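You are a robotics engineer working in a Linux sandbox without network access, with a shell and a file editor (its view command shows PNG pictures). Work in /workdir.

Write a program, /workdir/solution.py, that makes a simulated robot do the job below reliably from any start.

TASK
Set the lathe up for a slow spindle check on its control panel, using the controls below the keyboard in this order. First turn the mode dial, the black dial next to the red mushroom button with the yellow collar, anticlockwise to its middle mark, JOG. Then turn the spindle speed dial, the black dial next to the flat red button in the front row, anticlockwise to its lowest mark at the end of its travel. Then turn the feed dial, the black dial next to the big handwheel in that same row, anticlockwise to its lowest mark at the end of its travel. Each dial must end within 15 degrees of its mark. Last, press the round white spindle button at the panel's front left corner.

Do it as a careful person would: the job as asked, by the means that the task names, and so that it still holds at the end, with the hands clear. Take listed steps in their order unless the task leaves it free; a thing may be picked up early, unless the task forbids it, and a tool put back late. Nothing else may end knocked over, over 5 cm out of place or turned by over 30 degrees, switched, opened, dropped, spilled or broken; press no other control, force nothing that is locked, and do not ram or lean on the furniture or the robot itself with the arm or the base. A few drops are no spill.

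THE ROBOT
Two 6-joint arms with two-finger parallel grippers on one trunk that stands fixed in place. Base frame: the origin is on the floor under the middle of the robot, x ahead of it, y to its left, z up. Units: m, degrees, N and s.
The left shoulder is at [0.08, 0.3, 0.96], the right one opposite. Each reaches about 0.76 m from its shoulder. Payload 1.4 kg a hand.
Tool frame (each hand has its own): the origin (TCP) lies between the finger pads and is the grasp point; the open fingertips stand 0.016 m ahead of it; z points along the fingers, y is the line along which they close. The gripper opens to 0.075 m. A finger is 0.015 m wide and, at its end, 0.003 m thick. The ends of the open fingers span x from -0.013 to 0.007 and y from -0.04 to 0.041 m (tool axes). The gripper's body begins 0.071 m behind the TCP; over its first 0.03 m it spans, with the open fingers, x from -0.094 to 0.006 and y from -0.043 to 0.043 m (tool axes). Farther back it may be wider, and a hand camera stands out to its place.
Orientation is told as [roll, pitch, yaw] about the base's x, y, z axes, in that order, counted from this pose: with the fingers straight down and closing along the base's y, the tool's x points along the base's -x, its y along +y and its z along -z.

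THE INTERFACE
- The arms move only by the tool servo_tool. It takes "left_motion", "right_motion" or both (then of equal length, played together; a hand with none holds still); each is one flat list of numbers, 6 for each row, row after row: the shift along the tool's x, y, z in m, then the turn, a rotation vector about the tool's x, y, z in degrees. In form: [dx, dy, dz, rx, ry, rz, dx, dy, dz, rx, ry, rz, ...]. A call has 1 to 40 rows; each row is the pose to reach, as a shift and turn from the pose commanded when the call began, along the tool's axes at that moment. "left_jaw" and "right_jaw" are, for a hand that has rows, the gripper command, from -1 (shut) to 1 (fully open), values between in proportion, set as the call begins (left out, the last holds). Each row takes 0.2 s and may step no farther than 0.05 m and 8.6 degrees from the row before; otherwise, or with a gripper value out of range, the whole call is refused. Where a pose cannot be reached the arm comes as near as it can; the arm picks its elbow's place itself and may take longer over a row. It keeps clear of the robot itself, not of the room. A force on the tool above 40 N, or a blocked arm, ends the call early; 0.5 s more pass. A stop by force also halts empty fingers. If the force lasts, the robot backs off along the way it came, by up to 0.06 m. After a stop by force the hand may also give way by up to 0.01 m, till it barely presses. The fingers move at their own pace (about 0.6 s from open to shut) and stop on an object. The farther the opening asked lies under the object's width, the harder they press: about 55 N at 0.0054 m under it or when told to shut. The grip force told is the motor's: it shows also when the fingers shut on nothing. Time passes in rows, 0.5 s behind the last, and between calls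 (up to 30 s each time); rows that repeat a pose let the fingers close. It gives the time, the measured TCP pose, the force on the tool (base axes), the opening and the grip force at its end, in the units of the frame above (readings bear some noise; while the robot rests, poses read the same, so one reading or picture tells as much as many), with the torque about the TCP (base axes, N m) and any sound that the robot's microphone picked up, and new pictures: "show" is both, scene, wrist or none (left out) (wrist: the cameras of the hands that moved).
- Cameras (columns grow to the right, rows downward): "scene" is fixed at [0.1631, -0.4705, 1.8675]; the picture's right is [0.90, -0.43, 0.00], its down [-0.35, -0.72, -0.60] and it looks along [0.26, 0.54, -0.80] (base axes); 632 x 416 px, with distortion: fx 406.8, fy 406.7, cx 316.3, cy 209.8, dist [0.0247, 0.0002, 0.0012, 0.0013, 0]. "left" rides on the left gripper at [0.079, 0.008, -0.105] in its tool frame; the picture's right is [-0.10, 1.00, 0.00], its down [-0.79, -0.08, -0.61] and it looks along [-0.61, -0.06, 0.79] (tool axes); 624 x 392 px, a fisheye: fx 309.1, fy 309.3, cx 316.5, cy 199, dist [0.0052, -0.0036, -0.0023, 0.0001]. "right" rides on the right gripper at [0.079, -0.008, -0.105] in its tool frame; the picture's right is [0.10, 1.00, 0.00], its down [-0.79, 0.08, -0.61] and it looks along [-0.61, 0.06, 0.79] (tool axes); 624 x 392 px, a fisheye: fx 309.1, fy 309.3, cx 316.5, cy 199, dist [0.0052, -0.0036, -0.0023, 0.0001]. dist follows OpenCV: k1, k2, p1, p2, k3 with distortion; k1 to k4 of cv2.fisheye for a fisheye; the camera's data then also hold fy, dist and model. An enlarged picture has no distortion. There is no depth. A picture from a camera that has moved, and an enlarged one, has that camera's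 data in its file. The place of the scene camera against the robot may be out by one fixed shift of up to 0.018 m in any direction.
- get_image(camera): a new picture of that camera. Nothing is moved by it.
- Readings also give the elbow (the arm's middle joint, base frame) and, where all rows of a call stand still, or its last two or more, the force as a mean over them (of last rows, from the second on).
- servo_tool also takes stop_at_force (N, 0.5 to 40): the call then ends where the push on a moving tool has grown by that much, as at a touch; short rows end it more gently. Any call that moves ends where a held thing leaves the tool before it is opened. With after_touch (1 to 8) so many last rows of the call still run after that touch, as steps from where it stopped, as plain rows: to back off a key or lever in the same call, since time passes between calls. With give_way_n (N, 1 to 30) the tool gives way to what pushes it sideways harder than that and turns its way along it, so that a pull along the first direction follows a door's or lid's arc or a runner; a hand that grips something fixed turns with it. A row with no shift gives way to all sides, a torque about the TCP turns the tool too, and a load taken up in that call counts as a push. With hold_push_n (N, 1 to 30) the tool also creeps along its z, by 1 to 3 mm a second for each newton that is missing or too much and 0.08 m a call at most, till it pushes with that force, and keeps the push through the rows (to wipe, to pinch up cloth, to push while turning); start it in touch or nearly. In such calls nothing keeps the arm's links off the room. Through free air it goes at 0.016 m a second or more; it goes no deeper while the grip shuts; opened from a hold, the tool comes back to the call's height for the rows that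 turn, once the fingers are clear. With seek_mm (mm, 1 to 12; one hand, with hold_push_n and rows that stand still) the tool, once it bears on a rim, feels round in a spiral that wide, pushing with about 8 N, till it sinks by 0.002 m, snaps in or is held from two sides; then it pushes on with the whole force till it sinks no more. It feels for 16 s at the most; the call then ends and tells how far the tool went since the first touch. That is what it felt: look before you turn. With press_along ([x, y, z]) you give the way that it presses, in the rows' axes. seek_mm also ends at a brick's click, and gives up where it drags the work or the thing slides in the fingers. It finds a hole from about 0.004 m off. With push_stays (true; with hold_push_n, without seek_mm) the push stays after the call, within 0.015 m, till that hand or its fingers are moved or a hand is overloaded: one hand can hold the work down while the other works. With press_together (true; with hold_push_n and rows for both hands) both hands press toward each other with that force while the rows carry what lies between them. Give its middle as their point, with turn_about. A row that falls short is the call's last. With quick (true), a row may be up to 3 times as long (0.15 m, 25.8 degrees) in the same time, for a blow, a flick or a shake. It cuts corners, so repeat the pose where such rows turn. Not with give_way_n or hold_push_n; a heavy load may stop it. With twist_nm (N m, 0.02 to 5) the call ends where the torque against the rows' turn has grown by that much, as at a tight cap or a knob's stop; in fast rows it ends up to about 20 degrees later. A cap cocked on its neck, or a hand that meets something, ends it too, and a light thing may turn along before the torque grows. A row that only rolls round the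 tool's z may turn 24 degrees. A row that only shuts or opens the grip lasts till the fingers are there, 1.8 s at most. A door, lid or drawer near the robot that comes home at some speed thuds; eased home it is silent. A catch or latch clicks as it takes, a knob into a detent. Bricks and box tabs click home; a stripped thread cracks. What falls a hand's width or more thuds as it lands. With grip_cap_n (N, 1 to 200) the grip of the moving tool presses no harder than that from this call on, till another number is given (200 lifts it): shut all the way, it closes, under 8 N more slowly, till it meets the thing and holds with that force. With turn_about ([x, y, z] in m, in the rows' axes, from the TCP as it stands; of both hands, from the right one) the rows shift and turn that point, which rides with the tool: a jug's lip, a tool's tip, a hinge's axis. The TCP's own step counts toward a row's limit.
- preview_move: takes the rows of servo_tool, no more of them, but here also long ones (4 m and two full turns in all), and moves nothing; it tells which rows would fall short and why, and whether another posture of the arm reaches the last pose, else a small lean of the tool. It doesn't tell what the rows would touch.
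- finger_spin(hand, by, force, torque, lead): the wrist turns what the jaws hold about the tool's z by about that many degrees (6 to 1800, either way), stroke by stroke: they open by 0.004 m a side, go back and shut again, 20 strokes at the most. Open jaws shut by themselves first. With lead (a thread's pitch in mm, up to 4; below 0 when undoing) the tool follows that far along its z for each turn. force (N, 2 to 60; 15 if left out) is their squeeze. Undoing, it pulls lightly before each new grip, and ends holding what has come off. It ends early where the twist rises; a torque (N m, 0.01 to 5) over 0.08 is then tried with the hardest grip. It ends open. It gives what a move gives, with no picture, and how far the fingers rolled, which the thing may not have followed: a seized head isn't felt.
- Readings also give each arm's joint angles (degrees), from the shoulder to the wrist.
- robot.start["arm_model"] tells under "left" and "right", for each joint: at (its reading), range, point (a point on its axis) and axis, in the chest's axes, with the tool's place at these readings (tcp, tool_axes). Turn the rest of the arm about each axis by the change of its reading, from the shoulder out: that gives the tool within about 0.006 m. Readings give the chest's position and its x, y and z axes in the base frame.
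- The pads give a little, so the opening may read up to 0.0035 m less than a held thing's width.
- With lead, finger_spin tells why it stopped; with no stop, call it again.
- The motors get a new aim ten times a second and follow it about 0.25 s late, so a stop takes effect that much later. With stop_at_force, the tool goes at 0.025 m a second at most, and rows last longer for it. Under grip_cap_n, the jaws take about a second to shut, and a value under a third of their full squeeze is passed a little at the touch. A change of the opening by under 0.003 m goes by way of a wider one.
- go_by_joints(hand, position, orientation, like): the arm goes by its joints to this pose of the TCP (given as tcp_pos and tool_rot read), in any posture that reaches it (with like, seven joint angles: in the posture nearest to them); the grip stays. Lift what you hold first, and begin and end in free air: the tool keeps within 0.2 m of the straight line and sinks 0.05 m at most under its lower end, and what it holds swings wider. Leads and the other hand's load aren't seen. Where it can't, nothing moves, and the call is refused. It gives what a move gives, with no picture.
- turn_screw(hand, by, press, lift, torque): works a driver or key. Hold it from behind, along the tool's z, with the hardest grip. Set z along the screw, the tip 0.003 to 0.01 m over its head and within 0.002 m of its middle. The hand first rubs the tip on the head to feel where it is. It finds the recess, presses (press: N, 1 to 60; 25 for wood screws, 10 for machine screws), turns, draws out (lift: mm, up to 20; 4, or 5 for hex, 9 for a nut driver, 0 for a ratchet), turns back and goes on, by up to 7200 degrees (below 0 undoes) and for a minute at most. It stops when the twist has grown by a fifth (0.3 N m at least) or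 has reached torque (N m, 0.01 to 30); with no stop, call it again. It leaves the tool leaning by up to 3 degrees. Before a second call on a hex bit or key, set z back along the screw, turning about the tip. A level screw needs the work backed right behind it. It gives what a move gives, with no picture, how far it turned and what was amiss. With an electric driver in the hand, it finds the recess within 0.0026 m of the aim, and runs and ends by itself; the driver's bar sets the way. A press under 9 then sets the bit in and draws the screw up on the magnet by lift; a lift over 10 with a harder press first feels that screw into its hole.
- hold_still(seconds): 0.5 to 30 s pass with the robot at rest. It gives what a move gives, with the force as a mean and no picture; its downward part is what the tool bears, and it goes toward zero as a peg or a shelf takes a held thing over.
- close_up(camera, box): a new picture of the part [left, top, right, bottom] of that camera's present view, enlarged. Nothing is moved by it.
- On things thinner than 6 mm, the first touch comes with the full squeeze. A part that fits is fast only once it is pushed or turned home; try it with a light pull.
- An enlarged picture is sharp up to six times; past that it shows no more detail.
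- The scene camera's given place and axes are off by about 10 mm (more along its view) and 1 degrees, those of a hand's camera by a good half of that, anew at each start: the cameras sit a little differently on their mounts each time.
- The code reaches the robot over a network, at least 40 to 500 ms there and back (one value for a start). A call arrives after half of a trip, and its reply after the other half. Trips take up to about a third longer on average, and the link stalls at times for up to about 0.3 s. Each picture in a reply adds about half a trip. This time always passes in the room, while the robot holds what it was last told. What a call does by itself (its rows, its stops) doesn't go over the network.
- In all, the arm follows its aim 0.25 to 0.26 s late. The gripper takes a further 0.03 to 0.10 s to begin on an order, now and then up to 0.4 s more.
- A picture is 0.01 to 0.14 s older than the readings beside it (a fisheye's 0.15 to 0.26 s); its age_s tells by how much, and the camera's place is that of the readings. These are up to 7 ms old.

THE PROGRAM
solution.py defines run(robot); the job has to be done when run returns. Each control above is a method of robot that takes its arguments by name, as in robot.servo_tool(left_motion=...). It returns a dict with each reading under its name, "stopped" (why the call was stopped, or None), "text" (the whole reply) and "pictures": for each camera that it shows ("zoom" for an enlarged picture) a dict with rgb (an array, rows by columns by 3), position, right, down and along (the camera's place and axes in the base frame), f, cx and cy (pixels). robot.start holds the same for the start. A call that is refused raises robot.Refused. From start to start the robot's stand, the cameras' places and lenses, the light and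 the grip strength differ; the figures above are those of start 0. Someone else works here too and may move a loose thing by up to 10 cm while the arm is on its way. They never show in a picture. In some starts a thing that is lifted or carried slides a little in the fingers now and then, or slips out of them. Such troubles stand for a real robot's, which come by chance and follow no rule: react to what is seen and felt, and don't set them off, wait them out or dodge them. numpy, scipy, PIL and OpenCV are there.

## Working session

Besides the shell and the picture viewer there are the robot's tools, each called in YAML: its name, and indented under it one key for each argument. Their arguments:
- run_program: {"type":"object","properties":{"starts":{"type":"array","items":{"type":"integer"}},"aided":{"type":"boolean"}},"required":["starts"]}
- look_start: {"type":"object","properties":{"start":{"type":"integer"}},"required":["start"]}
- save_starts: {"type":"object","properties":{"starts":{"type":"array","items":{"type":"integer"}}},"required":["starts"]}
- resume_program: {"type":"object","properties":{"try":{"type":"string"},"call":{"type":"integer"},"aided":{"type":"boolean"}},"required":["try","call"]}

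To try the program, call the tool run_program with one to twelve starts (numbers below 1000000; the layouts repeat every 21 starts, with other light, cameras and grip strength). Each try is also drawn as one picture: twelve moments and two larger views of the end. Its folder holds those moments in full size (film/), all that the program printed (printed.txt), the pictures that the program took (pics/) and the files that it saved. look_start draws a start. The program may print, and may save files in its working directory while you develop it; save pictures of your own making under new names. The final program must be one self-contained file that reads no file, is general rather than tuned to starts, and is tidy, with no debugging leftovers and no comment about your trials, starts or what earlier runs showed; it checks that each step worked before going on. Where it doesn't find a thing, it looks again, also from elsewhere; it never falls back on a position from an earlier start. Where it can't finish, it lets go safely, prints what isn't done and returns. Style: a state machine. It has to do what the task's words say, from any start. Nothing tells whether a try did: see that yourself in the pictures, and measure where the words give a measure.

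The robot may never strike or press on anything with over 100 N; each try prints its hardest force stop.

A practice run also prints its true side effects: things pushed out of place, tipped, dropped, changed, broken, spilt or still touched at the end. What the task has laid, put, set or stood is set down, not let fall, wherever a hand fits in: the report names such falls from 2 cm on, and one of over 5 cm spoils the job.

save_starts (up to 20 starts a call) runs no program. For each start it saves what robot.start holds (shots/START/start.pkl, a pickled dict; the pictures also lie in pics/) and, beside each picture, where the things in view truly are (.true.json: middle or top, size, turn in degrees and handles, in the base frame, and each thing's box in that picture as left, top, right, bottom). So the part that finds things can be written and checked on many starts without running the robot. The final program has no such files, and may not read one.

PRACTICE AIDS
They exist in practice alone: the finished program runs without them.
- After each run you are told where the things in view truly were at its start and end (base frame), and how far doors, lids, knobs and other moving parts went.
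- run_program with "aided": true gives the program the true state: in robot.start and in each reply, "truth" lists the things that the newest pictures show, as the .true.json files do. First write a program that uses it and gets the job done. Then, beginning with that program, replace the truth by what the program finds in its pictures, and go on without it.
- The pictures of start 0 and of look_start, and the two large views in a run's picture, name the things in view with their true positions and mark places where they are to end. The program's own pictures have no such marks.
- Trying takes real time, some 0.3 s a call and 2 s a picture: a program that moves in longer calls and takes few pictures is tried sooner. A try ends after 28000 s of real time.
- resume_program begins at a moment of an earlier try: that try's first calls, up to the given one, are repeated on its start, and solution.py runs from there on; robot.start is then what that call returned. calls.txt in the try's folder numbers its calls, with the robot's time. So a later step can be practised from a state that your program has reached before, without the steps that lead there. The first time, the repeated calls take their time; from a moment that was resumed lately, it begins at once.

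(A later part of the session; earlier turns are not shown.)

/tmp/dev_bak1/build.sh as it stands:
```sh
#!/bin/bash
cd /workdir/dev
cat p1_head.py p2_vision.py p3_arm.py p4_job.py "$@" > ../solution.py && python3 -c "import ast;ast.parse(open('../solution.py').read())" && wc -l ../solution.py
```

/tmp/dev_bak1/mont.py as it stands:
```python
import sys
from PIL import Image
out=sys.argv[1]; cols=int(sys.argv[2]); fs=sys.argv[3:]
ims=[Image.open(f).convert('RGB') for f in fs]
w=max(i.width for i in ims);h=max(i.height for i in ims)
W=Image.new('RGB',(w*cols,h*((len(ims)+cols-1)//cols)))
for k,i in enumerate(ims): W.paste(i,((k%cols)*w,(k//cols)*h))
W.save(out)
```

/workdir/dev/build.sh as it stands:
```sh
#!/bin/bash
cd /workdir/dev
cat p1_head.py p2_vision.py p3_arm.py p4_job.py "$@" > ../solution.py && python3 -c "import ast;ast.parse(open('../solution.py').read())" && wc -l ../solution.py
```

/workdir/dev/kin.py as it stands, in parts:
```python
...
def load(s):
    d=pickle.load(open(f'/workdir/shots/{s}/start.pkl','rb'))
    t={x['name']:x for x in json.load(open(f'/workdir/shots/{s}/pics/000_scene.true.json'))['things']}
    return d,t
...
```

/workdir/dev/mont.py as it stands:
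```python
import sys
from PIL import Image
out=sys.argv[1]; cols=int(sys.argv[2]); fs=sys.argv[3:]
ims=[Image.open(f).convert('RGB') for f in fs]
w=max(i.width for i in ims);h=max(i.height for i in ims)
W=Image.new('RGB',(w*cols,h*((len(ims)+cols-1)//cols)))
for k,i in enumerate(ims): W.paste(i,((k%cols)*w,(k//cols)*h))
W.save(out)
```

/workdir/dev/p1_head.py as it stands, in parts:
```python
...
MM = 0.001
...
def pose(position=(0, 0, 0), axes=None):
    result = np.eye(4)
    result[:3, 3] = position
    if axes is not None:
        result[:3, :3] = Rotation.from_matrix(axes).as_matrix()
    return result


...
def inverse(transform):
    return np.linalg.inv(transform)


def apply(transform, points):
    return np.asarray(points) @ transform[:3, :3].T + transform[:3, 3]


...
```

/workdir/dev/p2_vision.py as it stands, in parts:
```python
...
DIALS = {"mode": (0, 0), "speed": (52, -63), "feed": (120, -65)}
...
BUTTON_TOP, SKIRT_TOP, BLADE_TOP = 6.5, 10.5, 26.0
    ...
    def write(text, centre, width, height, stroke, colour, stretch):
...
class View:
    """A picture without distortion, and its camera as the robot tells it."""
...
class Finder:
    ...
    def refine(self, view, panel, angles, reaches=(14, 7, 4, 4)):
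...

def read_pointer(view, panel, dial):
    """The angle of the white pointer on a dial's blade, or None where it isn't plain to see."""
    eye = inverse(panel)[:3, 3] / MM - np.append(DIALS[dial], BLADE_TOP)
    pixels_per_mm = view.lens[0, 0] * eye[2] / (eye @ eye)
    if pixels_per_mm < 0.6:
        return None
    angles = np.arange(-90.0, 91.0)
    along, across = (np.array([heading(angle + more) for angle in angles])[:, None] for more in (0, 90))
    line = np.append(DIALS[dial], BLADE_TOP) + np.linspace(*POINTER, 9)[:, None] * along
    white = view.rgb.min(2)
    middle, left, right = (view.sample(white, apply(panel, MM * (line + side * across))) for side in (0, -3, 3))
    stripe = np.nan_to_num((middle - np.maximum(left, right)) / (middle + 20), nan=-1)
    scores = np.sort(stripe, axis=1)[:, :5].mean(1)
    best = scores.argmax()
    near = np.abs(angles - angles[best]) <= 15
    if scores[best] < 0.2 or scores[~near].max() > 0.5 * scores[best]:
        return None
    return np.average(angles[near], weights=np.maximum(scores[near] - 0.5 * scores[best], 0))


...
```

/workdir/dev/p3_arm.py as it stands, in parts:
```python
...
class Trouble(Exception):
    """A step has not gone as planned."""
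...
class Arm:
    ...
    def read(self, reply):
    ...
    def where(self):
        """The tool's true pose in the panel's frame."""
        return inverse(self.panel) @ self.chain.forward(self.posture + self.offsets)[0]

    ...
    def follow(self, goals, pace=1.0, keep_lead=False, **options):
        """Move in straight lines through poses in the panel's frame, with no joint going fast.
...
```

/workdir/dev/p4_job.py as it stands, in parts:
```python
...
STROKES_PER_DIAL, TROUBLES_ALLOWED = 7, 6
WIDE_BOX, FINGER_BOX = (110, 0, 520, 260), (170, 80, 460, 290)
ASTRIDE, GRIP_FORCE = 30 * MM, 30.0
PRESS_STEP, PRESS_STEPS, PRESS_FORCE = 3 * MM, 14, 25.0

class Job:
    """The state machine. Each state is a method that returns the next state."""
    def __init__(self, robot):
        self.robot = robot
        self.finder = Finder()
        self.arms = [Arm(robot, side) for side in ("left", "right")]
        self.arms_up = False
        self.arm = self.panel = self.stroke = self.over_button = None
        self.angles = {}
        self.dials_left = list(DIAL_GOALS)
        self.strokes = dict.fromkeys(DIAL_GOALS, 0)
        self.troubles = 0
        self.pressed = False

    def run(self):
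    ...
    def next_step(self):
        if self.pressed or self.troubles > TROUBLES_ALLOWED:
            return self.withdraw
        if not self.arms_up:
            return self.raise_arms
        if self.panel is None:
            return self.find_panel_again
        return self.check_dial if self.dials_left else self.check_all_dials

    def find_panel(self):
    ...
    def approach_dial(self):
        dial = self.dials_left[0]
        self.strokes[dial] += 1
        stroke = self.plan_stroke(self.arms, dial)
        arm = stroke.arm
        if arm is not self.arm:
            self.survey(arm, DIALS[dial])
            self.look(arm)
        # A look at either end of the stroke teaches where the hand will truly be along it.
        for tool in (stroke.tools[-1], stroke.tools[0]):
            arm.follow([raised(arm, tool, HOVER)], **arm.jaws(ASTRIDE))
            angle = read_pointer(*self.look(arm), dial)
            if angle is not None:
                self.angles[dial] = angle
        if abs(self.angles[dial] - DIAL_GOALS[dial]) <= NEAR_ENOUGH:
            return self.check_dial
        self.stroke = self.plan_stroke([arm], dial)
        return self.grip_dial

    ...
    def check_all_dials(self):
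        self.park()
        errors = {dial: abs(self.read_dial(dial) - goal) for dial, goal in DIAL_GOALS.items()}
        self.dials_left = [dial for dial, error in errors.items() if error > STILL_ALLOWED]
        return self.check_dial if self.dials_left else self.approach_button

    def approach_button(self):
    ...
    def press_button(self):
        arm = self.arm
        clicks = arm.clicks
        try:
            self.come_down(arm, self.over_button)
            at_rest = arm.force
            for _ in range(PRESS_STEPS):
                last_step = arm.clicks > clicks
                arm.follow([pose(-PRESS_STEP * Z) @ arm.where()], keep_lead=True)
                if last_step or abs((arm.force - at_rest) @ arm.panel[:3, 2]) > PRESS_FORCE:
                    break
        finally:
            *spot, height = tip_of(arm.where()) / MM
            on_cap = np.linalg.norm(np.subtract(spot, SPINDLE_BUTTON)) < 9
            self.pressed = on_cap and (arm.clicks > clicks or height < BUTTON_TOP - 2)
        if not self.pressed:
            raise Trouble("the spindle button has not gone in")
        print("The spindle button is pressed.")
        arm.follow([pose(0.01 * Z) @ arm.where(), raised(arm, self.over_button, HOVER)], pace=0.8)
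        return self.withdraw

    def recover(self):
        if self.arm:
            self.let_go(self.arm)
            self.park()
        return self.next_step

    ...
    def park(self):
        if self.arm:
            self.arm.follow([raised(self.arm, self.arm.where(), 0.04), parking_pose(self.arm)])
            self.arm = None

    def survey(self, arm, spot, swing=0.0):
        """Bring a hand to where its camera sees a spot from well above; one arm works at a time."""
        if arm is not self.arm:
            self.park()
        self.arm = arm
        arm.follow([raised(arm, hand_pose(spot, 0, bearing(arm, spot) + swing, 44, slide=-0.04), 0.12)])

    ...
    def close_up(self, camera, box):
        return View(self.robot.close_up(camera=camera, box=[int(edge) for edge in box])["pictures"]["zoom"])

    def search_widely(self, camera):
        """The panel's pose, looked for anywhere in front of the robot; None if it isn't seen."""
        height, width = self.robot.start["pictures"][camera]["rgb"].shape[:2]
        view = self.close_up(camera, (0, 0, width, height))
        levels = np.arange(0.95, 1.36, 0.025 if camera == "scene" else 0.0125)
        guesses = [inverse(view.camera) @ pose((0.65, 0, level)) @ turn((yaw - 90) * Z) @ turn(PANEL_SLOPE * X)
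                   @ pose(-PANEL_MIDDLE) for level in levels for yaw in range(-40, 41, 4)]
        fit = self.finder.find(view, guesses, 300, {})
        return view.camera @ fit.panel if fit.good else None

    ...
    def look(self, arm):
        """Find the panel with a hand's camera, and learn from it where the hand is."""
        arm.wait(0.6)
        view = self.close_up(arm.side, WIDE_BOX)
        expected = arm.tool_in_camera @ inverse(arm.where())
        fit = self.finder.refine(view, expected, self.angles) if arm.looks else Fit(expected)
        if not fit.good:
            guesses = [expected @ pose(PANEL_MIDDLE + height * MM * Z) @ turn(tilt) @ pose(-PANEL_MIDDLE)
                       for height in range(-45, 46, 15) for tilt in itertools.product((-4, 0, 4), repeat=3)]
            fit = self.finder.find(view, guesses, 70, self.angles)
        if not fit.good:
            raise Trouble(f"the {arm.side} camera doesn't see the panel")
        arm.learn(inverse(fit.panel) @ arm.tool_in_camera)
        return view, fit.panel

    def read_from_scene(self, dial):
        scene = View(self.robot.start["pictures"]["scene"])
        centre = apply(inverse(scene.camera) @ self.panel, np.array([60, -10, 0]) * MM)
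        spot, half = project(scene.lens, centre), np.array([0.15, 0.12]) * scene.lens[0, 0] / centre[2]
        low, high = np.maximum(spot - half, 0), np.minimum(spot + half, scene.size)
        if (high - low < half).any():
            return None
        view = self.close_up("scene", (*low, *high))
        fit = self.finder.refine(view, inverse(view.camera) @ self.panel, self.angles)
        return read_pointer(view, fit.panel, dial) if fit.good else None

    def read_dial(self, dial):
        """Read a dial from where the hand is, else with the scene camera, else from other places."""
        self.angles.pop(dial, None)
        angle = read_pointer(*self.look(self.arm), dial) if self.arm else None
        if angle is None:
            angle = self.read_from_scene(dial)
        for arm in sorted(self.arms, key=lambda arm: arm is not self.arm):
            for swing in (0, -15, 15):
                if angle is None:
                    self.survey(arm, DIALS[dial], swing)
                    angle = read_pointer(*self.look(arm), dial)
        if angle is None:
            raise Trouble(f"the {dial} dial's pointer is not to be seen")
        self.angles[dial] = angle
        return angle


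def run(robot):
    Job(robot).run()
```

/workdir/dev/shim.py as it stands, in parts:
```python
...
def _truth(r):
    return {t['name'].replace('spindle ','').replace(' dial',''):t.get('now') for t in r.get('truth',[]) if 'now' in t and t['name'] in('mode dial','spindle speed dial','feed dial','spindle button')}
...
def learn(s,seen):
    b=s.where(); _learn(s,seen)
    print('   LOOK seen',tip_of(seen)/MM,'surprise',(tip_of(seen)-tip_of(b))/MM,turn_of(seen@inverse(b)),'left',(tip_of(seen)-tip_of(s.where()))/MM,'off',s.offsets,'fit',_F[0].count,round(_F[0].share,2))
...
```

View /workdir/dev/a.png

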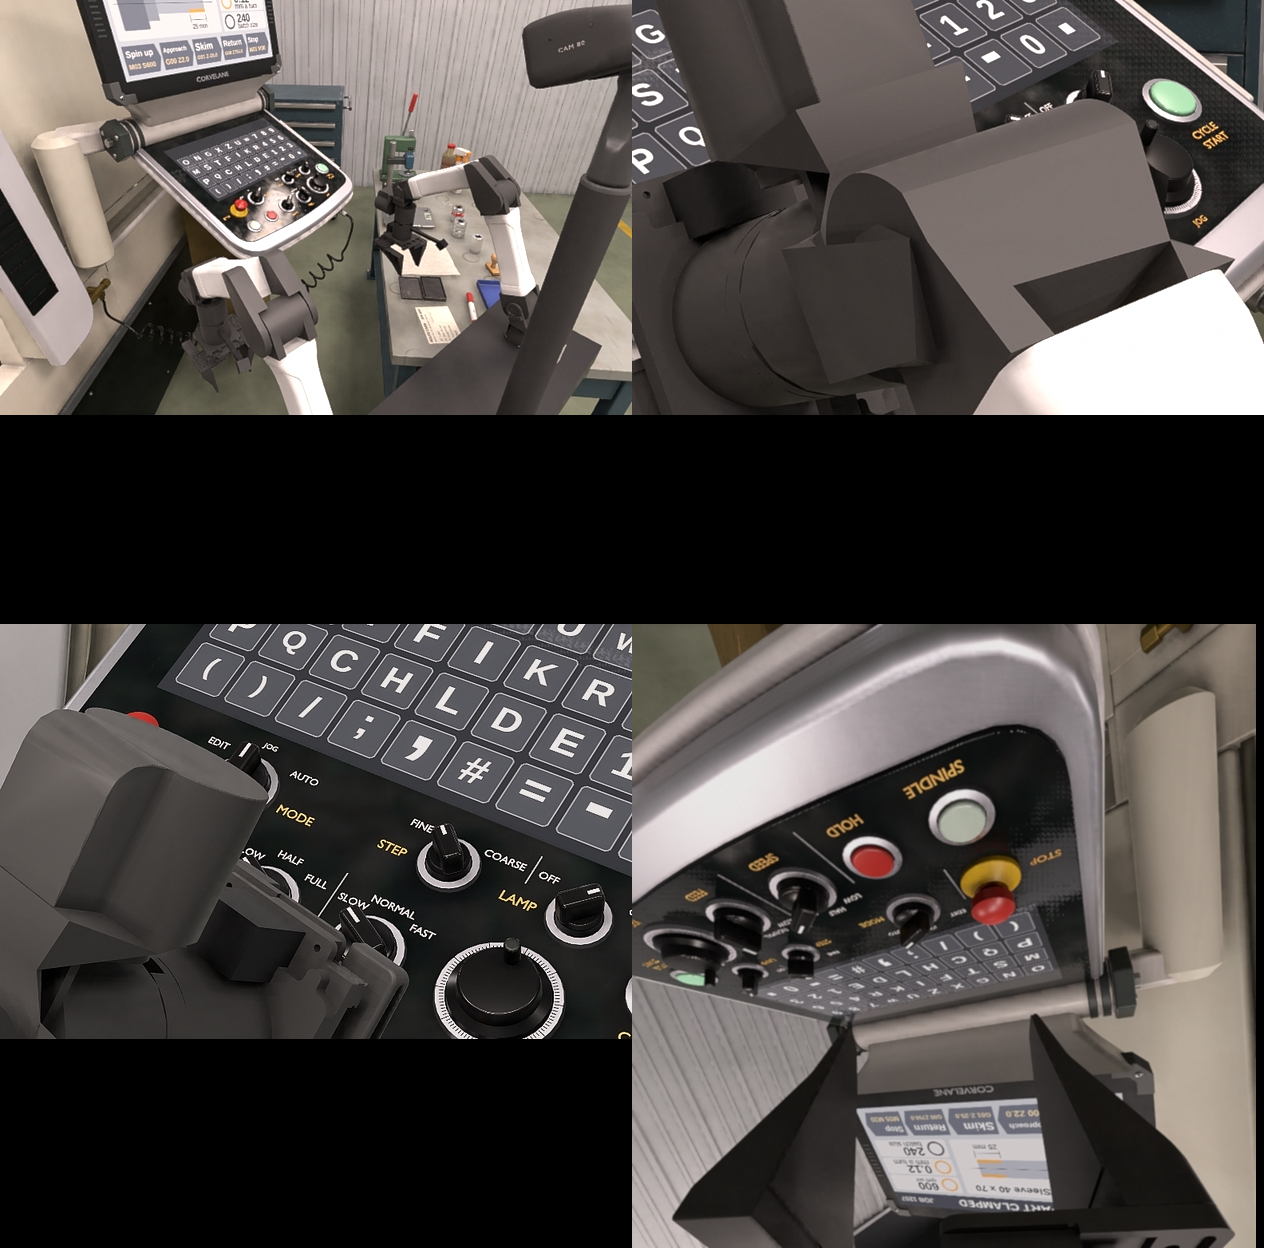

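```bash
cd /workdir/dev; cat ../start0/pics/000_left.json | tr -d ' \n' | cut -c1-500; echo; python3 - <<'E'
import pickle
d=pickle.load(open('../shots/0/start.pkl','rb'))
print({k:(v if k!='rgb' else v.shape) for k,v in d['pictures']['left'].items()})
print({k:(v if k!='rgb' else v.shape) for k,v in d['pictures']['scene'].items()})
p=open('p4_job.py').read()
old=p[p.index('        arm.learn(inverse(fit.panel) @ arm.tool_in_camera)'):p.index('def run(robot):')]
new='''        arm.learn(inverse(fit.panel) @ arm.tool_in_camera)
        return view.camera, view.camera @ fit.panel

    def read_from_hand(self, arm, dial):
        camera, panel = self.look(arm)
        view = self.close_up_of(arm.side, apply(inverse(camera) @ panel, top_of(dial)), 0.04)
        return view and read_pointer(view, inverse(view.camera) @ panel, dial)

    def read_from_scene(self, dial):
        camera = View(self.robot.start["pictures"]["scene"]).camera
        view = self.close_up_of("scene", apply(inverse(camera) @ self.panel, AMONG_DIALS), 0.14)
        fit = view and self.finder.refine(view, inverse(view.camera) @ self.panel, self.angles)
        return read_pointer(view, fit.panel, dial) if fit and fit.good else None

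    def read_dial(self, dial):
        """Read a dial from where the hand is, else with the scene camera, else from other places."""
        self.angles.pop(dial, None)
        angle = self.read_from_hand(self.arm, dial) if self.arm else None
        if angle is None:
            angle = self.read_from_scene(dial)
        for arm in sorted(self.arms, key=lambda arm: arm is not self.arm):
            for swing in (0, -15, 15):
                if angle is None:
                    self.survey(arm, DIALS[dial], swing)
                    angle = self.read_from_hand(arm, dial)
        if angle is None:
            raise Trouble(f"the {dial} dial's pointer is not to be seen")
        self.angles[dial] = angle
        return angle


'''
p=p.replace(old,new)
p=p.replace('''    def search_widely(self, camera):''','''    def close_up_of(self, camera, point, radius):
        """An enlarged picture of what lies around a point in a camera's frame; None if it is out of view."""
        picture = self.robot.start["pictures"][camera]
        off_axis = np.arctan2(np.hypot(*point[:2]), point[2])
        if off_axis > 1.2:
            return None
        stretch = 1 / np.sinc(off_axis / np.pi) if picture.get("model") == "fisheye" else 1 / np.cos(off_axis)
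        scale = picture["f"] * stretch / np.linalg.norm(point)
        spot = scale * point[:2] + (picture["cx"], picture["cy"])
        half = max(scale * radius, 50)
        low, high = np.maximum(spot - half, 0), np.minimum(spot + half, picture["rgb"].shape[1::-1])
        return self.close_up(camera, (*low, *high)) if (high - low > half).all() else None

    def search_widely(self, camera):''')
p=p.replace('''        """Find the panel with a hand's camera, and learn from it where the hand is."""''','''        """Learn where a hand is from its camera's view of the panel; gives the poses of camera and panel."""''')
p=p.replace('angle = read_pointer(*self.look(arm), dial)\n            if angle is not None','angle = self.read_from_hand(arm, dial)\n            if angle is not None')
p=p.replace('''        return self.check_dial if self.dials_left else self.check_all_dials
''','''        if self.dials_left:
            return self.check_dial
        return self.approach_button if self.dials_checked else self.check_all_dials
''')
p=p.replace('''        self.park()
        errors = {dial''','''        if self.arm:
            self.survey(self.arm, AMONG_DIALS[:2] / MM)
        errors = {dial''')
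p=p.replace('''        return self.check_dial if self.dials_left else self.approach_button
''','''        self.dials_checked = True
        return self.next_step
''')
p=p.replace("        self.pressed = False\n","        self.dials_checked = self.pressed = False\n")
p=p.replace('''            for _ in range(PRESS_STEPS):
                last_step = arm.clicks > clicks
                arm.follow([pose(-PRESS_STEP * Z) @ arm.where()], keep_lead=True)
                if last_step or abs((arm.force - at_rest) @ arm.panel[:3, 2]) > PRESS_FORCE:
                    break
''','''            steps_left = PRESS_STEPS
            while steps_left and abs((arm.force - at_rest) @ arm.panel[:3, 2]) < PRESS_FORCE:
                arm.follow([pose(-PRESS_STEP * Z) @ arm.where()], keep_lead=True)
                steps_left = min(steps_left - 1, STEPS_PAST_CLICK) if arm.clicks > clicks else steps_left - 1
''')
p=p.replace('PRESS_STEP, PRESS_STEPS, PRESS_FORCE = 3 * MM, 14, 25.0','PRESS_STEP, PRESS_STEPS, STEPS_PAST_CLICK, PRESS_FORCE = 3 * MM, 16, 3, 25.0')
p=p.replace('WIDE_BOX, FINGER_BOX =','AMONG_DIALS = np.array([55, -35, 0]) * MM\nWIDE_BOX, FINGER_BOX =')
open('p4_job.py','w').write(p)

p=open('p2_vision.py').read()
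p=p.replace('''    eye = inverse(panel)[:3, 3] / MM - np.append(DIALS[dial], BLADE_TOP)
    pixels_per_mm = view.lens[0, 0] * eye[2] / (eye @ eye)
    if pixels_per_mm < 0.6:
        return None
''','')
p=p.replace('''def read_pointer(view''','''def top_of(dial):
    return np.append(DIALS[dial], BLADE_TOP) * MM


def read_pointer(view''')
p=p.replace("line = np.append(DIALS[dial], BLADE_TOP) + np.linspace","line = top_of(dial) / MM + np.linspace")
open('p2_vision.py','w').write(p)
E
cat > shim2.py <<'E'

_look=Job.look
_REC=[]
def look(s,arm):
    camera,panel=_look(s,arm)
    for dial in DIALS:
        v=s.close_up_of(arm.side, apply(inverse(camera)@panel, top_of(dial)),0.04)
        if v: 
            _REC.append(dict(rgb=v.rgb.astype(np.uint8),lens=v.lens,panel=inverse(v.camera)@panel,dial=dial,truth=s._t[dial]-60))
    _pk.dump(_REC,open('rec.pkl','wb'))
    return camera,panel
Job.look=look
def close_up(s,camera,box):
    r=s.robot.close_up(camera=camera,box=[int(e) for e in box]); t={**getattr(s,'_t',{}),**_truth(r)}
    if t and t!=getattr(s,'_t',None): print('   TRUTH',t); s._t=t
    return View(r['pictures']['zoom'])
Job.close_up=close_up
E
./build.sh shim.py shim2.py
```

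```text
{"position":[0.3164,0.3061,0.9914],"right":[0.107,0.9942,-0.0058],"down":[0.7874,-0.0811,0.6111],"along":[0.6071,-0.0699,-0.7915],"f":309.1,"cx":316.5,"cy":199.0,"fy":309.3,"dist":[0.0052,-0.0036,-0.0023,0.0001],"model":"fisheye","age_s":0.21}

{'position': array([0.3164, 0.3061, 0.9914]), 'right': array([ 0.107 ,  0.9942, -0.0058]), 'down': array([ 0.7874, -0.0811,  0.6111]), 'along': array([ 0.6071, -0.0699, -0.7915]), 'f': 309.1, 'cx': 316.5, 'cy': 199.0, 'fy': 309.3, 'dist': array([ 0.0052, -0.0036, -0.0023,  0.0001]), 'model': 'fisheye', 'age_s': 0.21, 'rgb': (392, 624, 3)}
{'position': array([ 0.1631, -0.4705,  1.8675]), 'right': array([ 0.9021, -0.4316,  0.    ]), 'down': array([-0.3451, -0.7213, -0.6005]), 'along': array([ 0.2592,  0.5417, -0.7996]), 'f': 406.8, 'cx': 316.3, 'cy': 209.8, 'fy': 406.7, 'dist': array([0.0247, 0.0002, 0.0012, 0.0013, 0.    ]), 'model': 'radial', 'age_s': 0.09, 'rgb': (416, 632, 3)}
1055 ../solution.py
```

run_program:
  starts: [5,1,6]
  aided: true

```text
start 5: the program ran to its end; ended at 237 s after 233 calls; force stops 0; side effects: none; picture: runs/013_start5/film.png
truly, at the start (base frame, m): mode dial middle [0.63, 0.065, 1.147], turned to 120.0 degrees (shut 0.0, open 120.0); spindle speed dial middle [0.587, 0.001, 1.121], turned to 120.0 degrees (shut 0.0, open 120.0); feed dial middle [0.602, -0.066, 1.12], turned to 60.0 degrees (shut 0.0, open 120.0); spindle button middle [0.559, 0.119, 1.113], slid to -0.0 (shut 0.0, open 0.003); route card middle [0.283, -0.325, 0.72], turned -37.0 degrees; ink pad middle [0.413, -0.414, 0.728], turned -45.0 degrees; marker pen middle [0.251, -0.456, 0.729], turned -51.0 degrees; white wiper cloth middle [0.526, -0.565, 0.723], its own corners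 [[0.368, -0.58, 0.725], [0.533, -0.721, 0.723], [0.677, -0.554, 0.724], [0.511, -0.413, 0.723]], 100% lying open; jog handwheel middle [0.628, -0.137, 1.122], turned to 0.0 degrees (shut 0.0, open 360.0); work tray middle [0.166, -0.541, 0.731], turned -45.0 degrees; feed hold button middle [0.573, 0.061, 1.113], slid to -0.0 (shut 0.0, open 0.003); emergency stop middle [0.602, 0.128, 1.152], slid to 0.0 (shut 0.0, open 0.007); air gun middle [0.742, -0.203, 1.03], turned 14.0 degrees; cycle start button middle [0.684, -0.2, 1.133], slid to -0.0 (shut 0.0, open 0.003); air gun trigger middle [0.741, -0.204, 1.055], turned to -0.0 degrees (shut 0.0, open 5.0); work lamp switch middle [0.686, -0.137, 1.15], turned to 90.0 degrees (shut 0.0, open 90.0)
truly, at the end (base frame, m): mode dial middle [0.63, 0.065, 1.147], turned to 60.2 degrees (shut 0.0, open 120.0); spindle speed dial middle [0.587, 0.001, 1.121], turned to 0.9 degrees (shut 0.0, open 120.0); feed dial middle [0.602, -0.066, 1.12], turned to 0.2 degrees (shut 0.0, open 120.0); spindle button middle [0.559, 0.119, 1.113], slid to -0.0 (shut 0.0, open 0.003); emergency stop middle [0.602, 0.128, 1.152], slid to 0.0 (shut 0.0, open 0.007); jog handwheel middle [0.628, -0.137, 1.122], turned to 0.0 degrees (shut 0.0, open 360.0); feed hold button middle [0.573, 0.061, 1.113], slid to -0.0 (shut 0.0, open 0.003); cycle start button middle [0.684, -0.2, 1.133], slid to -0.0 (shut 0.0, open 0.003); work lamp switch middle [0.686, -0.137, 1.15], turned to 90.0 degrees (shut 0.0, open 90.0); jog step dial middle [0.667, -0.063, 1.15], turned to 0.0 degrees (shut 0.0, open 90.0); air gun trigger middle [0.741, -0.204, 1.055], turned to -0.0 degrees (shut 0.0, open 5.0); air gun middle [0.742, -0.203, 1.03], turned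 14.0 degrees
truly, parts that move: mode dial turns from 0 (shut) to 120 (open) degrees: 120 at the start, 60.2 to 120 on the way, 60.2 at the end; spindle speed dial turns from 0 (shut) to 120 (open) degrees: 120 at the start, 0.9 to 120 on the way, 0.9 at the end; feed dial turns from 0 (shut) to 120 (open) degrees: 60 at the start, 0.2 to 60 on the way, 0.2 at the end; spindle button slides from 0 (shut) to 3 (open) mm: -0 at the start, -0 to 3 on the way, -0 at the end; jog handwheel turns from 0 (shut) to 360 (open) degrees: 0 at the start, 0 to 0 on the way, 0 at the end; feed hold button slides from 0 (shut) to 3 (open) mm: -0 at the start, -0 to -0 on the way, -0 at the end; emergency stop slides from 0 (shut) to 7 (open) mm: 0 at the start, 0 to 0 on the way, 0 at the end; cycle start button slides from 0 (shut) to 3 (open) mm: -0 at the start, -0 to -0 on the way, -0 at the end
The mode dial is at its mark, within 1 degrees.
The speed dial is at its mark, within 1 degrees.
The feed dial is at its mark, within 0 degrees.
The spindle button is pressed.
The lathe is set up for the spindle check.

start 1: the program ran to its end; ended at 306 s after 227 calls; force stops 0; side effects: none; picture: runs/013_start1/film.png
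truly, at the start (base frame, m): mode dial middle [0.63, -0.005, 1.147], turned to 120.0 degrees (shut 0.0, open 120.0); spindle speed dial middle [0.587, -0.07, 1.121], turned to 120.0 degrees (shut 0.0, open 120.0); feed dial middle [0.602, -0.136, 1.12], turned to 60.0 degrees (shut 0.0, open 120.0); spindle button middle [0.559, 0.049, 1.113], slid to -0.0 (shut 0.0, open 0.003); route card middle [0.283, -0.396, 0.72], turned -37.0 degrees; ink pad middle [0.413, -0.485, 0.728], turned -45.0 degrees; marker pen middle [0.251, -0.527, 0.729], turned -51.0 degrees; jog handwheel middle [0.628, -0.208, 1.122], turned to 0.0 degrees (shut 0.0, open 360.0); air gun middle [0.742, -0.274, 1.03], turned 14.0 degrees; cycle start button middle [0.684, -0.27, 1.133], slid to -0.0 (shut 0.0, open 0.003); air gun trigger middle [0.741, -0.275, 1.055], turned to -0.0 degrees (shut 0.0, open 5.0); white wiper cloth middle [0.526, -0.636, 0.723], its own corners [[0.368, -0.65, 0.725], [0.533, -0.791, 0.723], [0.677, -0.624, 0.724], [0.511, -0.483, 0.723]], 100% lying open; work lamp switch middle [0.686, -0.208, 1.15], turned to 90.0 degrees (shut 0.0, open 90.0); feed hold button middle [0.573, -0.009, 1.113], slid to -0.0 (shut 0.0, open 0.003); emergency stop middle [0.602, 0.058, 1.152], slid to 0.0 (shut 0.0, open 0.007); jog step dial middle [0.667, -0.133, 1.15], turned to 0.0 degrees (shut 0.0, open 90.0)
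truly, at the end (base frame, m): mode dial middle [0.63, -0.005, 1.147], turned to 60.1 degrees (shut 0.0, open 120.0); spindle speed dial middle [0.587, -0.07, 1.121], turned to 0.2 degrees (shut 0.0, open 120.0); feed dial middle [0.602, -0.136, 1.12], turned to 0.3 degrees (shut 0.0, open 120.0); spindle button middle [0.559, 0.049, 1.113], slid to -0.0 (shut 0.0, open 0.003); jog handwheel middle [0.628, -0.208, 1.122], turned to 0.0 degrees (shut 0.0, open 360.0); cycle start button middle [0.684, -0.27, 1.133], slid to -0.0 (shut 0.0, open 0.003); emergency stop middle [0.602, 0.058, 1.152], slid to 0.0 (shut 0.0, open 0.007); work lamp switch middle [0.686, -0.208, 1.15], turned to 90.0 degrees (shut 0.0, open 90.0); jog step dial middle [0.667, -0.133, 1.15], turned to 0.0 degrees (shut 0.0, open 90.0); feed hold button middle [0.573, -0.009, 1.113], slid to -0.0 (shut 0.0, open 0.003); air gun trigger middle [0.741, -0.275, 1.055], turned to -0.0 degrees (shut 0.0, open 5.0); air gun middle [0.742, -0.274, 1.03], turned 14.0 degrees
truly, parts that move: mode dial turns from 0 (shut) to 120 (open) degrees: 120 at the start, 60.1 to 120 on the way, 60.1 at the end; spindle speed dial turns from 0 (shut) to 120 (open) degrees: 120 at the start, 0.2 to 120 on the way, 0.2 at the end; feed dial turns from 0 (shut) to 120 (open) degrees: 60 at the start, 0.3 to 60.8 on the way, 0.3 at the end; spindle button slides from 0 (shut) to 3 (open) mm: -0 at the start, -0 to 3 on the way, -0 at the end; jog handwheel turns from 0 (shut) to 360 (open) degrees: 0 at the start, 0 to 0 on the way, 0 at the end; cycle start button slides from 0 (shut) to 3 (open) mm: -0 at the start, -0 to -0 on the way, -0 at the end; air gun trigger turns from 0 (shut) to 5 (open) degrees: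 -0 at the start, -0 to -0 on the way, -0 at the end; work lamp switch turns from 0 (shut) to 90 (open) degrees: 90 at the start, 90 to 90 on the way, 90 at the end
The mode dial is at its mark, within 1 degrees.
The speed dial is at its mark, within 0 degrees.
The feed dial is at its mark, within 0 degrees.
The spindle button is pressed.
The lathe is set up for the spindle check.

start 6: the program ran to its end; ended at 265 s after 228 calls; force stops 0; side effects: none; picture: runs/013_start6/film.png
truly, at the start (base frame, m): mode dial middle [0.594, 0.03, 1.147], turned to 120.0 degrees (shut 0.0, open 120.0); spindle speed dial middle [0.552, -0.035, 1.121], turned to 120.0 degrees (shut 0.0, open 120.0); feed dial middle [0.567, -0.101, 1.12], turned to 60.0 degrees (shut 0.0, open 120.0); spindle button middle [0.523, 0.084, 1.113], slid to -0.0 (shut 0.0, open 0.003); ink pad middle [0.378, -0.449, 0.728], turned -45.0 degrees; route card middle [0.247, -0.361, 0.72], turned -37.0 degrees; marker pen middle [0.216, -0.491, 0.729], turned -51.0 degrees; jog handwheel middle [0.593, -0.173, 1.122], turned to 0.0 degrees (shut 0.0, open 360.0); air gun middle [0.706, -0.239, 1.03], turned 14.0 degrees; white wiper cloth middle [0.491, -0.601, 0.723], its own corners [[0.332, -0.615, 0.725], [0.498, -0.756, 0.723], [0.641, -0.589, 0.724], [0.476, -0.448, 0.723]], 100% lying open; cycle start button middle [0.648, -0.235, 1.133], slid to -0.0 (shut 0.0, open 0.003); emergency stop middle [0.567, 0.093, 1.152], slid to 0.0 (shut 0.0, open 0.007); metal sleeve middle [0.138, -0.548, 0.759], turned -45.0 degrees; feed hold button middle [0.538, 0.026, 1.113], slid to -0.0 (shut 0.0, open 0.003); work lamp switch middle [0.65, -0.173, 1.15], turned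 to 90.0 degrees (shut 0.0, open 90.0); jog step dial middle [0.631, -0.098, 1.15], turned to 0.0 degrees (shut 0.0, open 90.0)
truly, at the end (base frame, m): mode dial middle [0.594, 0.03, 1.147], turned to 60.0 degrees (shut 0.0, open 120.0); spindle speed dial middle [0.552, -0.035, 1.121], turned to 0.6 degrees (shut 0.0, open 120.0); feed dial middle [0.567, -0.101, 1.12], turned to 0.8 degrees (shut 0.0, open 120.0); spindle button middle [0.523, 0.084, 1.113], slid to -0.0 (shut 0.0, open 0.003); emergency stop middle [0.567, 0.093, 1.152], slid to 0.0 (shut 0.0, open 0.007); jog handwheel middle [0.593, -0.173, 1.122], turned to 0.0 degrees (shut 0.0, open 360.0); cycle start button middle [0.648, -0.235, 1.133], slid to -0.0 (shut 0.0, open 0.003); feed hold button middle [0.538, 0.026, 1.113], slid to -0.0 (shut 0.0, open 0.003); work lamp switch middle [0.65, -0.173, 1.15], turned to 90.0 degrees (shut 0.0, open 90.0); jog step dial middle [0.631, -0.098, 1.15], turned to 0.0 degrees (shut 0.0, open 90.0); air gun middle [0.706, -0.239, 1.03], turned 14.0 degrees
truly, parts that move: mode dial turns from 0 (shut) to 120 (open) degrees: 120 at the start, 60 to 120 on the way, 60 at the end; spindle speed dial turns from 0 (shut) to 120 (open) degrees: 120 at the start, 0.6 to 120 on the way, 0.6 at the end; feed dial turns from 0 (shut) to 120 (open) degrees: 60 at the start, 0.7 to 60 on the way, 0.8 at the end; spindle button slides from 0 (shut) to 3 (open) mm: -0 at the start, -0 to 3 on the way, -0 at the end; jog handwheel turns from 0 (shut) to 360 (open) degrees: 0 at the start, 0 to 0 on the way, 0 at the end; cycle start button slides from 0 (shut) to 3 (open) mm: -0 at the start, -0 to -0 on the way, -0 at the end; emergency stop slides from 0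 (shut) to 7 (open) mm: 0 at the start, 0 to 0 on the way, 0 at the end; feed hold button slides from 0 (shut) to 3 (open) mm: -0 at the start, -0 to -0 on the way, -0 at the end
The mode dial is at its mark, within 1 degrees.
The speed dial is at its mark, within 1 degrees.
The feed dial is at its mark, within 1 degrees.
The spindle button is pressed.
The lathe is set up for the spindle check.
```

```bash
cd /workdir/dev; cat > t10.py <<'E'
exec(open('p1_head.py').read()+open('p2_vision.py').read())
import pickle,glob
rows=[];bad=[]
for f in sorted(glob.glob('../runs/01[3-9]*/rec.pkl')):
    for r in pickle.load(open(f,'rb')):
        v=View.__new__(View); v.rgb=r['rgb'].astype(np.float32); v.lens=r['lens']; v.size=v.rgb.shape[1::-1]
        a=read_pointer(v,r['panel'],r['dial']); eye=(inverse(r['panel'])[:3,3]-top_of(r['dial']))/MM
        d=np.linalg.norm(eye); el=np.degrees(np.arcsin(eye[2]/d))
        rows.append((d,el,np.nan if a is None else a-r['truth']))
        if a is None or abs(a-r['truth'])>4: bad.append((f[8:19],r['dial'],round(d),round(el),a,r['truth'],r))
rows=np.array(rows)
for lo,hi in((0,8),(8,11),(11,14),(14,17),(17,20),(20,25),(25,90)):
    m=(rows[:,1]>=lo)&(rows[:,1]<hi); e=rows[m,2]
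    print(lo,hi,m.sum(),'none',np.isnan(e).sum(),'max',np.nanmax(np.abs(e)) if np.isfinite(e).any() else None,'rms',np.sqrt(np.nanmean(e**2)) if np.isfinite(e).any() else None)
for b in bad:
    if b[4] is not None or b[3]>=12: print(b[:6])
ims=[cv2.resize(b[6]['rgb'],(300,300)) for b in bad if b[4] is not None or b[3]>=12][:12]
while len(ims)%4 or not ims: ims.append(np.zeros((300,300,3),np.uint8))
cv2.imwrite('a.png',np.vstack([np.hstack(ims[i:i+4]) for i in range(0,len(ims),4)])[...,::-1])
E
python3 t10.py; grep -E "MISS|PLAN.*cost" ../runs/013_start1/log.txt | cut -c1-170;  tail -n 14 ../runs/013_start1/log.txt | cut -c1-200
```

```text
0 8 1 none 0 max 12.536400423717572 rms 12.536400423717572
8 11 6 none 0 max 13.13099444541954 rms 7.512363945984258
11 14 17 none 1 max 9.835306864551598 rms 4.697442095444682
14 17 43 none 2 max 53.61980211668374 rms 9.706445317752342
17 20 49 none 7 max 12.765207927274304 rms 2.808528761493373
20 25 62 none 2 max 8.594431808418967 rms 1.742207869415444
25 90 56 none 0 max 1.6955572358508963 rms 0.585073497825855
('013_start1/', 'feed', 278, 10, np.float64(13.13099444541954), 0.0)
('013_start1/', 'feed', 271, 7, np.float64(12.536400423717572), 0.0)
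('013_start1/', 'feed', 213, 20, None, 0.0)
('013_start1/', 'mode', 242, 18, None, 0.10000000000000142)
('013_start1/', 'mode', 292, 14, np.float64(-4.769705216827084), 0.10000000000000142)
('013_start1/', 'speed', 376, 19, np.float64(-47.03479207272569), -59.8)
('013_start1/', 'feed', 431, 17, np.float64(-42.597210402902), -59.7)
('013_start1/', 'speed', 284, 18, np.float64(-54.020109604394385), -59.8)
('013_start1/', 'feed', 342, 15, np.float64(-50.110408866623764), -59.7)
('013_start1/', 'mode', 271, 16, None, 0.10000000000000142)
('013_start1/', 'speed', 275, 15, np.float64(-49.076335200803605), -59.8)
('013_start1/', 'feed', 334, 13, None, -59.7)
('013_start5/', 'feed', 330, 23, None, 0.0)
('013_start5/', 'feed', 190, 17, None, 0.0)
('013_start5/', 'feed', 267, 13, np.float64(8.576496814293531), 0.0)
('013_start5/', 'feed', 262, 10, np.float64(12.25406261208862), 0.0)
('013_start5/', 'feed', 236, 16, np.float64(5.212629903575563), 0.0)
('013_start5/', 'mode', 304, 14, np.float64(-6.792349914485616), 0.20000000000000284)
('013_start5/', 'mode', 303, 12, np.float64(-7.15997670420063), 0.20000000000000284)
('013_start5/', 'speed', 364, 21, np.float64(-50.99363873285003), -59.1)
('013_start5/', 'feed', 416, 18, None, -59.8)
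('013_start5/', 'mode', 274, 19, None, 0.20000000000000284)
('013_start5/', 'feed', 329, 15, np.float64(-51.8880799101513), -59.8)
('013_start5/', 'mode', 263, 16, None, 0.20000000000000284)
('013_start5/', 'speed', 262, 16, np.float64(-54.22046947388183), -59.1)
('013_start5/', 'feed', 320, 13, np.float64(-49.9646931354484), -59.8)
('013_start6/', 'feed', 276, 14, np.float64(9.049769428138763), 0.0)
('013_start6/', 'feed', 271, 11, np.float64(7.930543670362811), 0.0)
('013_start6/', 'feed', 236, 14, np.float64(5.476672989307573), 0.0)
('013_start6/', 'mode', 295, 15, np.float64(-53.61980211668374), 0.0)
('013_start6/', 'speed', 375, 21, np.float64(-50.80556819158103), -59.4)
('013_start6/', 'feed', 428, 18, None, -59.2)
('013_start6/', 'mode', 283, 20, None, 0.0)
('013_start6/', 'speed', 285, 20, np.float64(-53.73863052427712), -59.4)
('013_start6/', 'feed', 342, 16, np.float64(-50.67380605166672), -59.2)
('013_start6/', 'mode', 271, 18, None, 0.0)
('013_start6/', 'speed', 274, 18, np.float64(-53.85111530772767), -59.4)
('013_start6/', 'feed', 332, 14, np.float64(-51.47589554222106), -59.2)
   PLAN left mode 60 0 cost 6.8 lean 56 roll [  8.0   4.0   0.0   0.0  -4.0  -8.0 -12.0] slide 0 bend [25.1 28.2 30.3 30.7 29.7 27.9 25.0]
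   PLAN left mode 60 0 cost 6.3 lean 56 roll [  6.0   2.0   0.0   0.0  -2.0  -6.0 -12.0] slide 0 bend [27.6 31.1 33.9 33.9 31.1 28.1 27.6]
   MISS [-0.3  0.2  2.1]
   PLAN left speed 59 -0 cost 6.4 lean 54 roll [  2.0   0.0   0.0  -2.0  -8.0 -14.0] slide 0 bend [30.1 34.1 33.9 29.7 27.5 25.4]
   PLAN right speed 59 -0 cost 3.6 lean 46 roll [14.0  6.0  0.0  0.0  0.0  0.0] slide 4 bend [30.3 28.7 33.7 47.0 54.3 57.9]
   PLAN right speed 60 -0 cost 2.9 lean 48 roll [12.0  4.0  0.0  0.0  0.0  0.0] slide 4 bend [30.2 31.7 42.0 53.7 60.4 63.7]
   MISS [ 0.3 -0.6  1.5]
   PLAN left speed 0 -10 cost 60.3 lean 56 roll [-12.0 -16.0] slide 0 bend [27.4 19.2]
   PLAN right speed 0 -60 cost 0.5 lean 46 roll [ 0.0  0.0  0.0  0.0  0.0  0.0 -2.0] slide 4 bend [60.0 60.7 59.4 56.1 50.4 41.4 31.8]
   PLAN right speed 0 -60 cost 0.5 lean 46 roll [ 0.0  0.0  0.0  0.0  0.0  0.0 -2.0] slide 4 bend [60.1 60.7 59.4 56.1 50.4 41.3 31.6]
   MISS [ 0.2 -1.0  0.7]
   PLAN right feed -0 -60 cost 0.6 lean 46 roll [ 0.0  0.0  0.0  0.0  0.0 -4.0] slide 4 bend [64.1 63.3 59.7 52.9 41.4 32.3]
   PLAN right feed 1 -60 cost 0.6 lean 46 roll [ 0.0  0.0  0.0  0.0  0.0  0.0 -4.0] slide 4 bend [64.1 63.7 61.4 57.0 50.0 39.1 32.5]
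   MISS [-0.0 -0.7  0.2]
   MISS [ 0.6  0.7 -0.8]
290.1 l n1 tip [-71.4 -67.1  18.3] az 39.9 elb 54 lead [-0.3  0.4  0.3 -0.8 -0.5 -0.1] F [-5.7 -7.2 -1.1] Mz 0.04 w 0.1 32.4
291.2 l n1 tip [-69.4 -64.3  11.7] az 39.9 elb 54 lead [-0.2  0.4  0.0 -0.4 -0.0 -0.2] F [-7.6 -8.2 -3.3] Mz 0.01 w 0.1 32.5
   MISS [ 0.6  0.7 -0.8]
292.1 l n1 tip [-70.1 -63.0  11.3] az 39.8 elb 55 lead [-0.1  0.4  0.5 -0.7 -0.1 -0.2] F [1.4 2.2 2.0] Mz 0.01 w 0.1 32.5
293.1 l n1 tip [-69.4 -63.5   8.5] az 39.8 elb 55 lead [-0.2  0.4  0.6 -0.7 -0.1 -0.3] F [0.5 1.2 2.1] Mz 0.02 w 0.1 32.9
294.1 l n1 tip [-68.7 -63.1   5.3] az 39.7 elb 56 lead [-0.3  0.3  0.7 -0.6 -0.3 -0.3] F [3.4 2.8 3.8] Mz 0.01 w 0.1 32.8
295.1 l n1 tip [-68.1 -62.7   4.7] az 39.7 elb 56 lead [-0.4  0.1  1.3 -1.0 -0.4 -0.3] F [-1.7 -2.0  2.3] Mz 0.03 w 0.1 32.1 heard: click, click
296.0 l n1 tip [-67.8 -62.2   4.0] az 39.5 elb 57 lead [-0.5  0.6  0.9 -0.5 -0.5 -0.4] F [2.4 2.6 4.8] Mz 0.00 w 0.1 32.4
297.0 l n1 tip [-67.7 -62.1   3.9] az 39.5 elb 58 lead [-0.6  0.8  1.0 -0.6 -0.5 -0.4] F [3.6 3.1 4.5] Mz 0.06 w 0.1 32.9
297.9 l n1 tip [-66.9 -61.7   3.2] az 39.5 elb 58 lead [-0.7  0.8  1.3 -0.7 -0.5 -0.5] F [-2.3 -3.3  4.9] Mz 0.01 w 0.1 32.6
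The spindle button is pressed.
300.1 l n7 tip [-90.3 -93.7  58.7] az 40.4 elb 57 lead [ 0.1 -0.6 -0.7  0.5  0.2  0.2] F [-4.3 -4.0 -4.3] Mz -0.07 w 0.1 32.7
305.7 l n24 tip [-357.4 -126.9  158.5] az 12.7 elb 74 lead [-0.3 -0.4 -0.6  0.7 -0.3 -0.2] F [ 1.6  0.0 -1.4] Mz 0.07 w 0.1 32.7
The lathe is set up for the spindle check.
```

```bash
cd /workdir; grep -H "heard" runs/01*/log.txt | grep "w 0\.[01]" | sed -E 's/lead.*F/F/' | cut -c1-170; ls runs/013_start1/film runs/013_start1 | head -40; python3 dev/mont.py dev/b.png 2 $(ls runs/013_start1/film/* | tail -2) $(ls runs/013_start6/film/* | tail -2)
```

```text
runs/011_start3/log.txt:405.0 l n1 tip [-67.7 -62.1   4.1] az 37.6 elb 75 F [2.4 1.6 4.1] Mz 0.04 w 0.1 45.4 heard: click, click
runs/011_start7/log.txt:269.8 l n1 tip [-68.2 -63.4   5.3] az 40.1 elb 53 F [1.6 2.6 4.3] Mz 0.02 w 0.0 15.1 heard: click
runs/012_start1/log.txt:294.9 l n1 tip [-68.5 -62.8   4.5] az 39.8 elb 55 F [5.4 5.3 4.5] Mz 0.01 w 0.0 40.9 heard: click
runs/012_start10/log.txt:238.4 l n1 tip [-68.5 -63.5   3.9] az 39.8 elb 60 F [2.2 1.8 4.0] Mz 0.03 w 0.0 13.7 heard: click, click
runs/012_start3/log.txt:272.4 l n1 tip [-67.7 -61.6   4.6] az 37.5 elb 74 F [2.6 5.7 4.7] Mz -0.05 w 0.1 38.6 heard: click
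runs/012_start4/log.txt:230.2 l n1 tip [-69.0 -63.4   3.8] az 40.8 elb 60 F [2.6 3.0 4.6] Mz 0.01 w 0.1 32.1 heard: click
runs/013_start1/log.txt:295.1 l n1 tip [-68.1 -62.7   4.7] az 39.7 elb 56 F [-1.7 -2.0  2.3] Mz 0.03 w 0.1 32.1 heard: click, click
runs/013_start5/log.txt:228.8 l n1 tip [-68.7 -61.1   4.3] az 33.3 elb 70 F [4.1 6.1 4.2] Mz 0.01 w 0.0 43.8 heard: click, click
runs/013_start6/log.txt:255.6 l n1 tip [-67.1 -62.6   5.3] az 38.0 elb 75 F [3.3 3.1 4.4] Mz 0.04 w 0.0 1.3 heard: click
runs/013_start1:
calls.txt
film
film.png
log.txt
pics
printed.txt
rec.pkl
solution.py

runs/013_start1/film:
00_0s.png
01_26s.png
02_46s.png
03_64s.png
04_86s.png
05_107s.png
06_134s.png
07_160s.png
08_190s.png
09_226s.png
10_267s.png
11_306s.png
```

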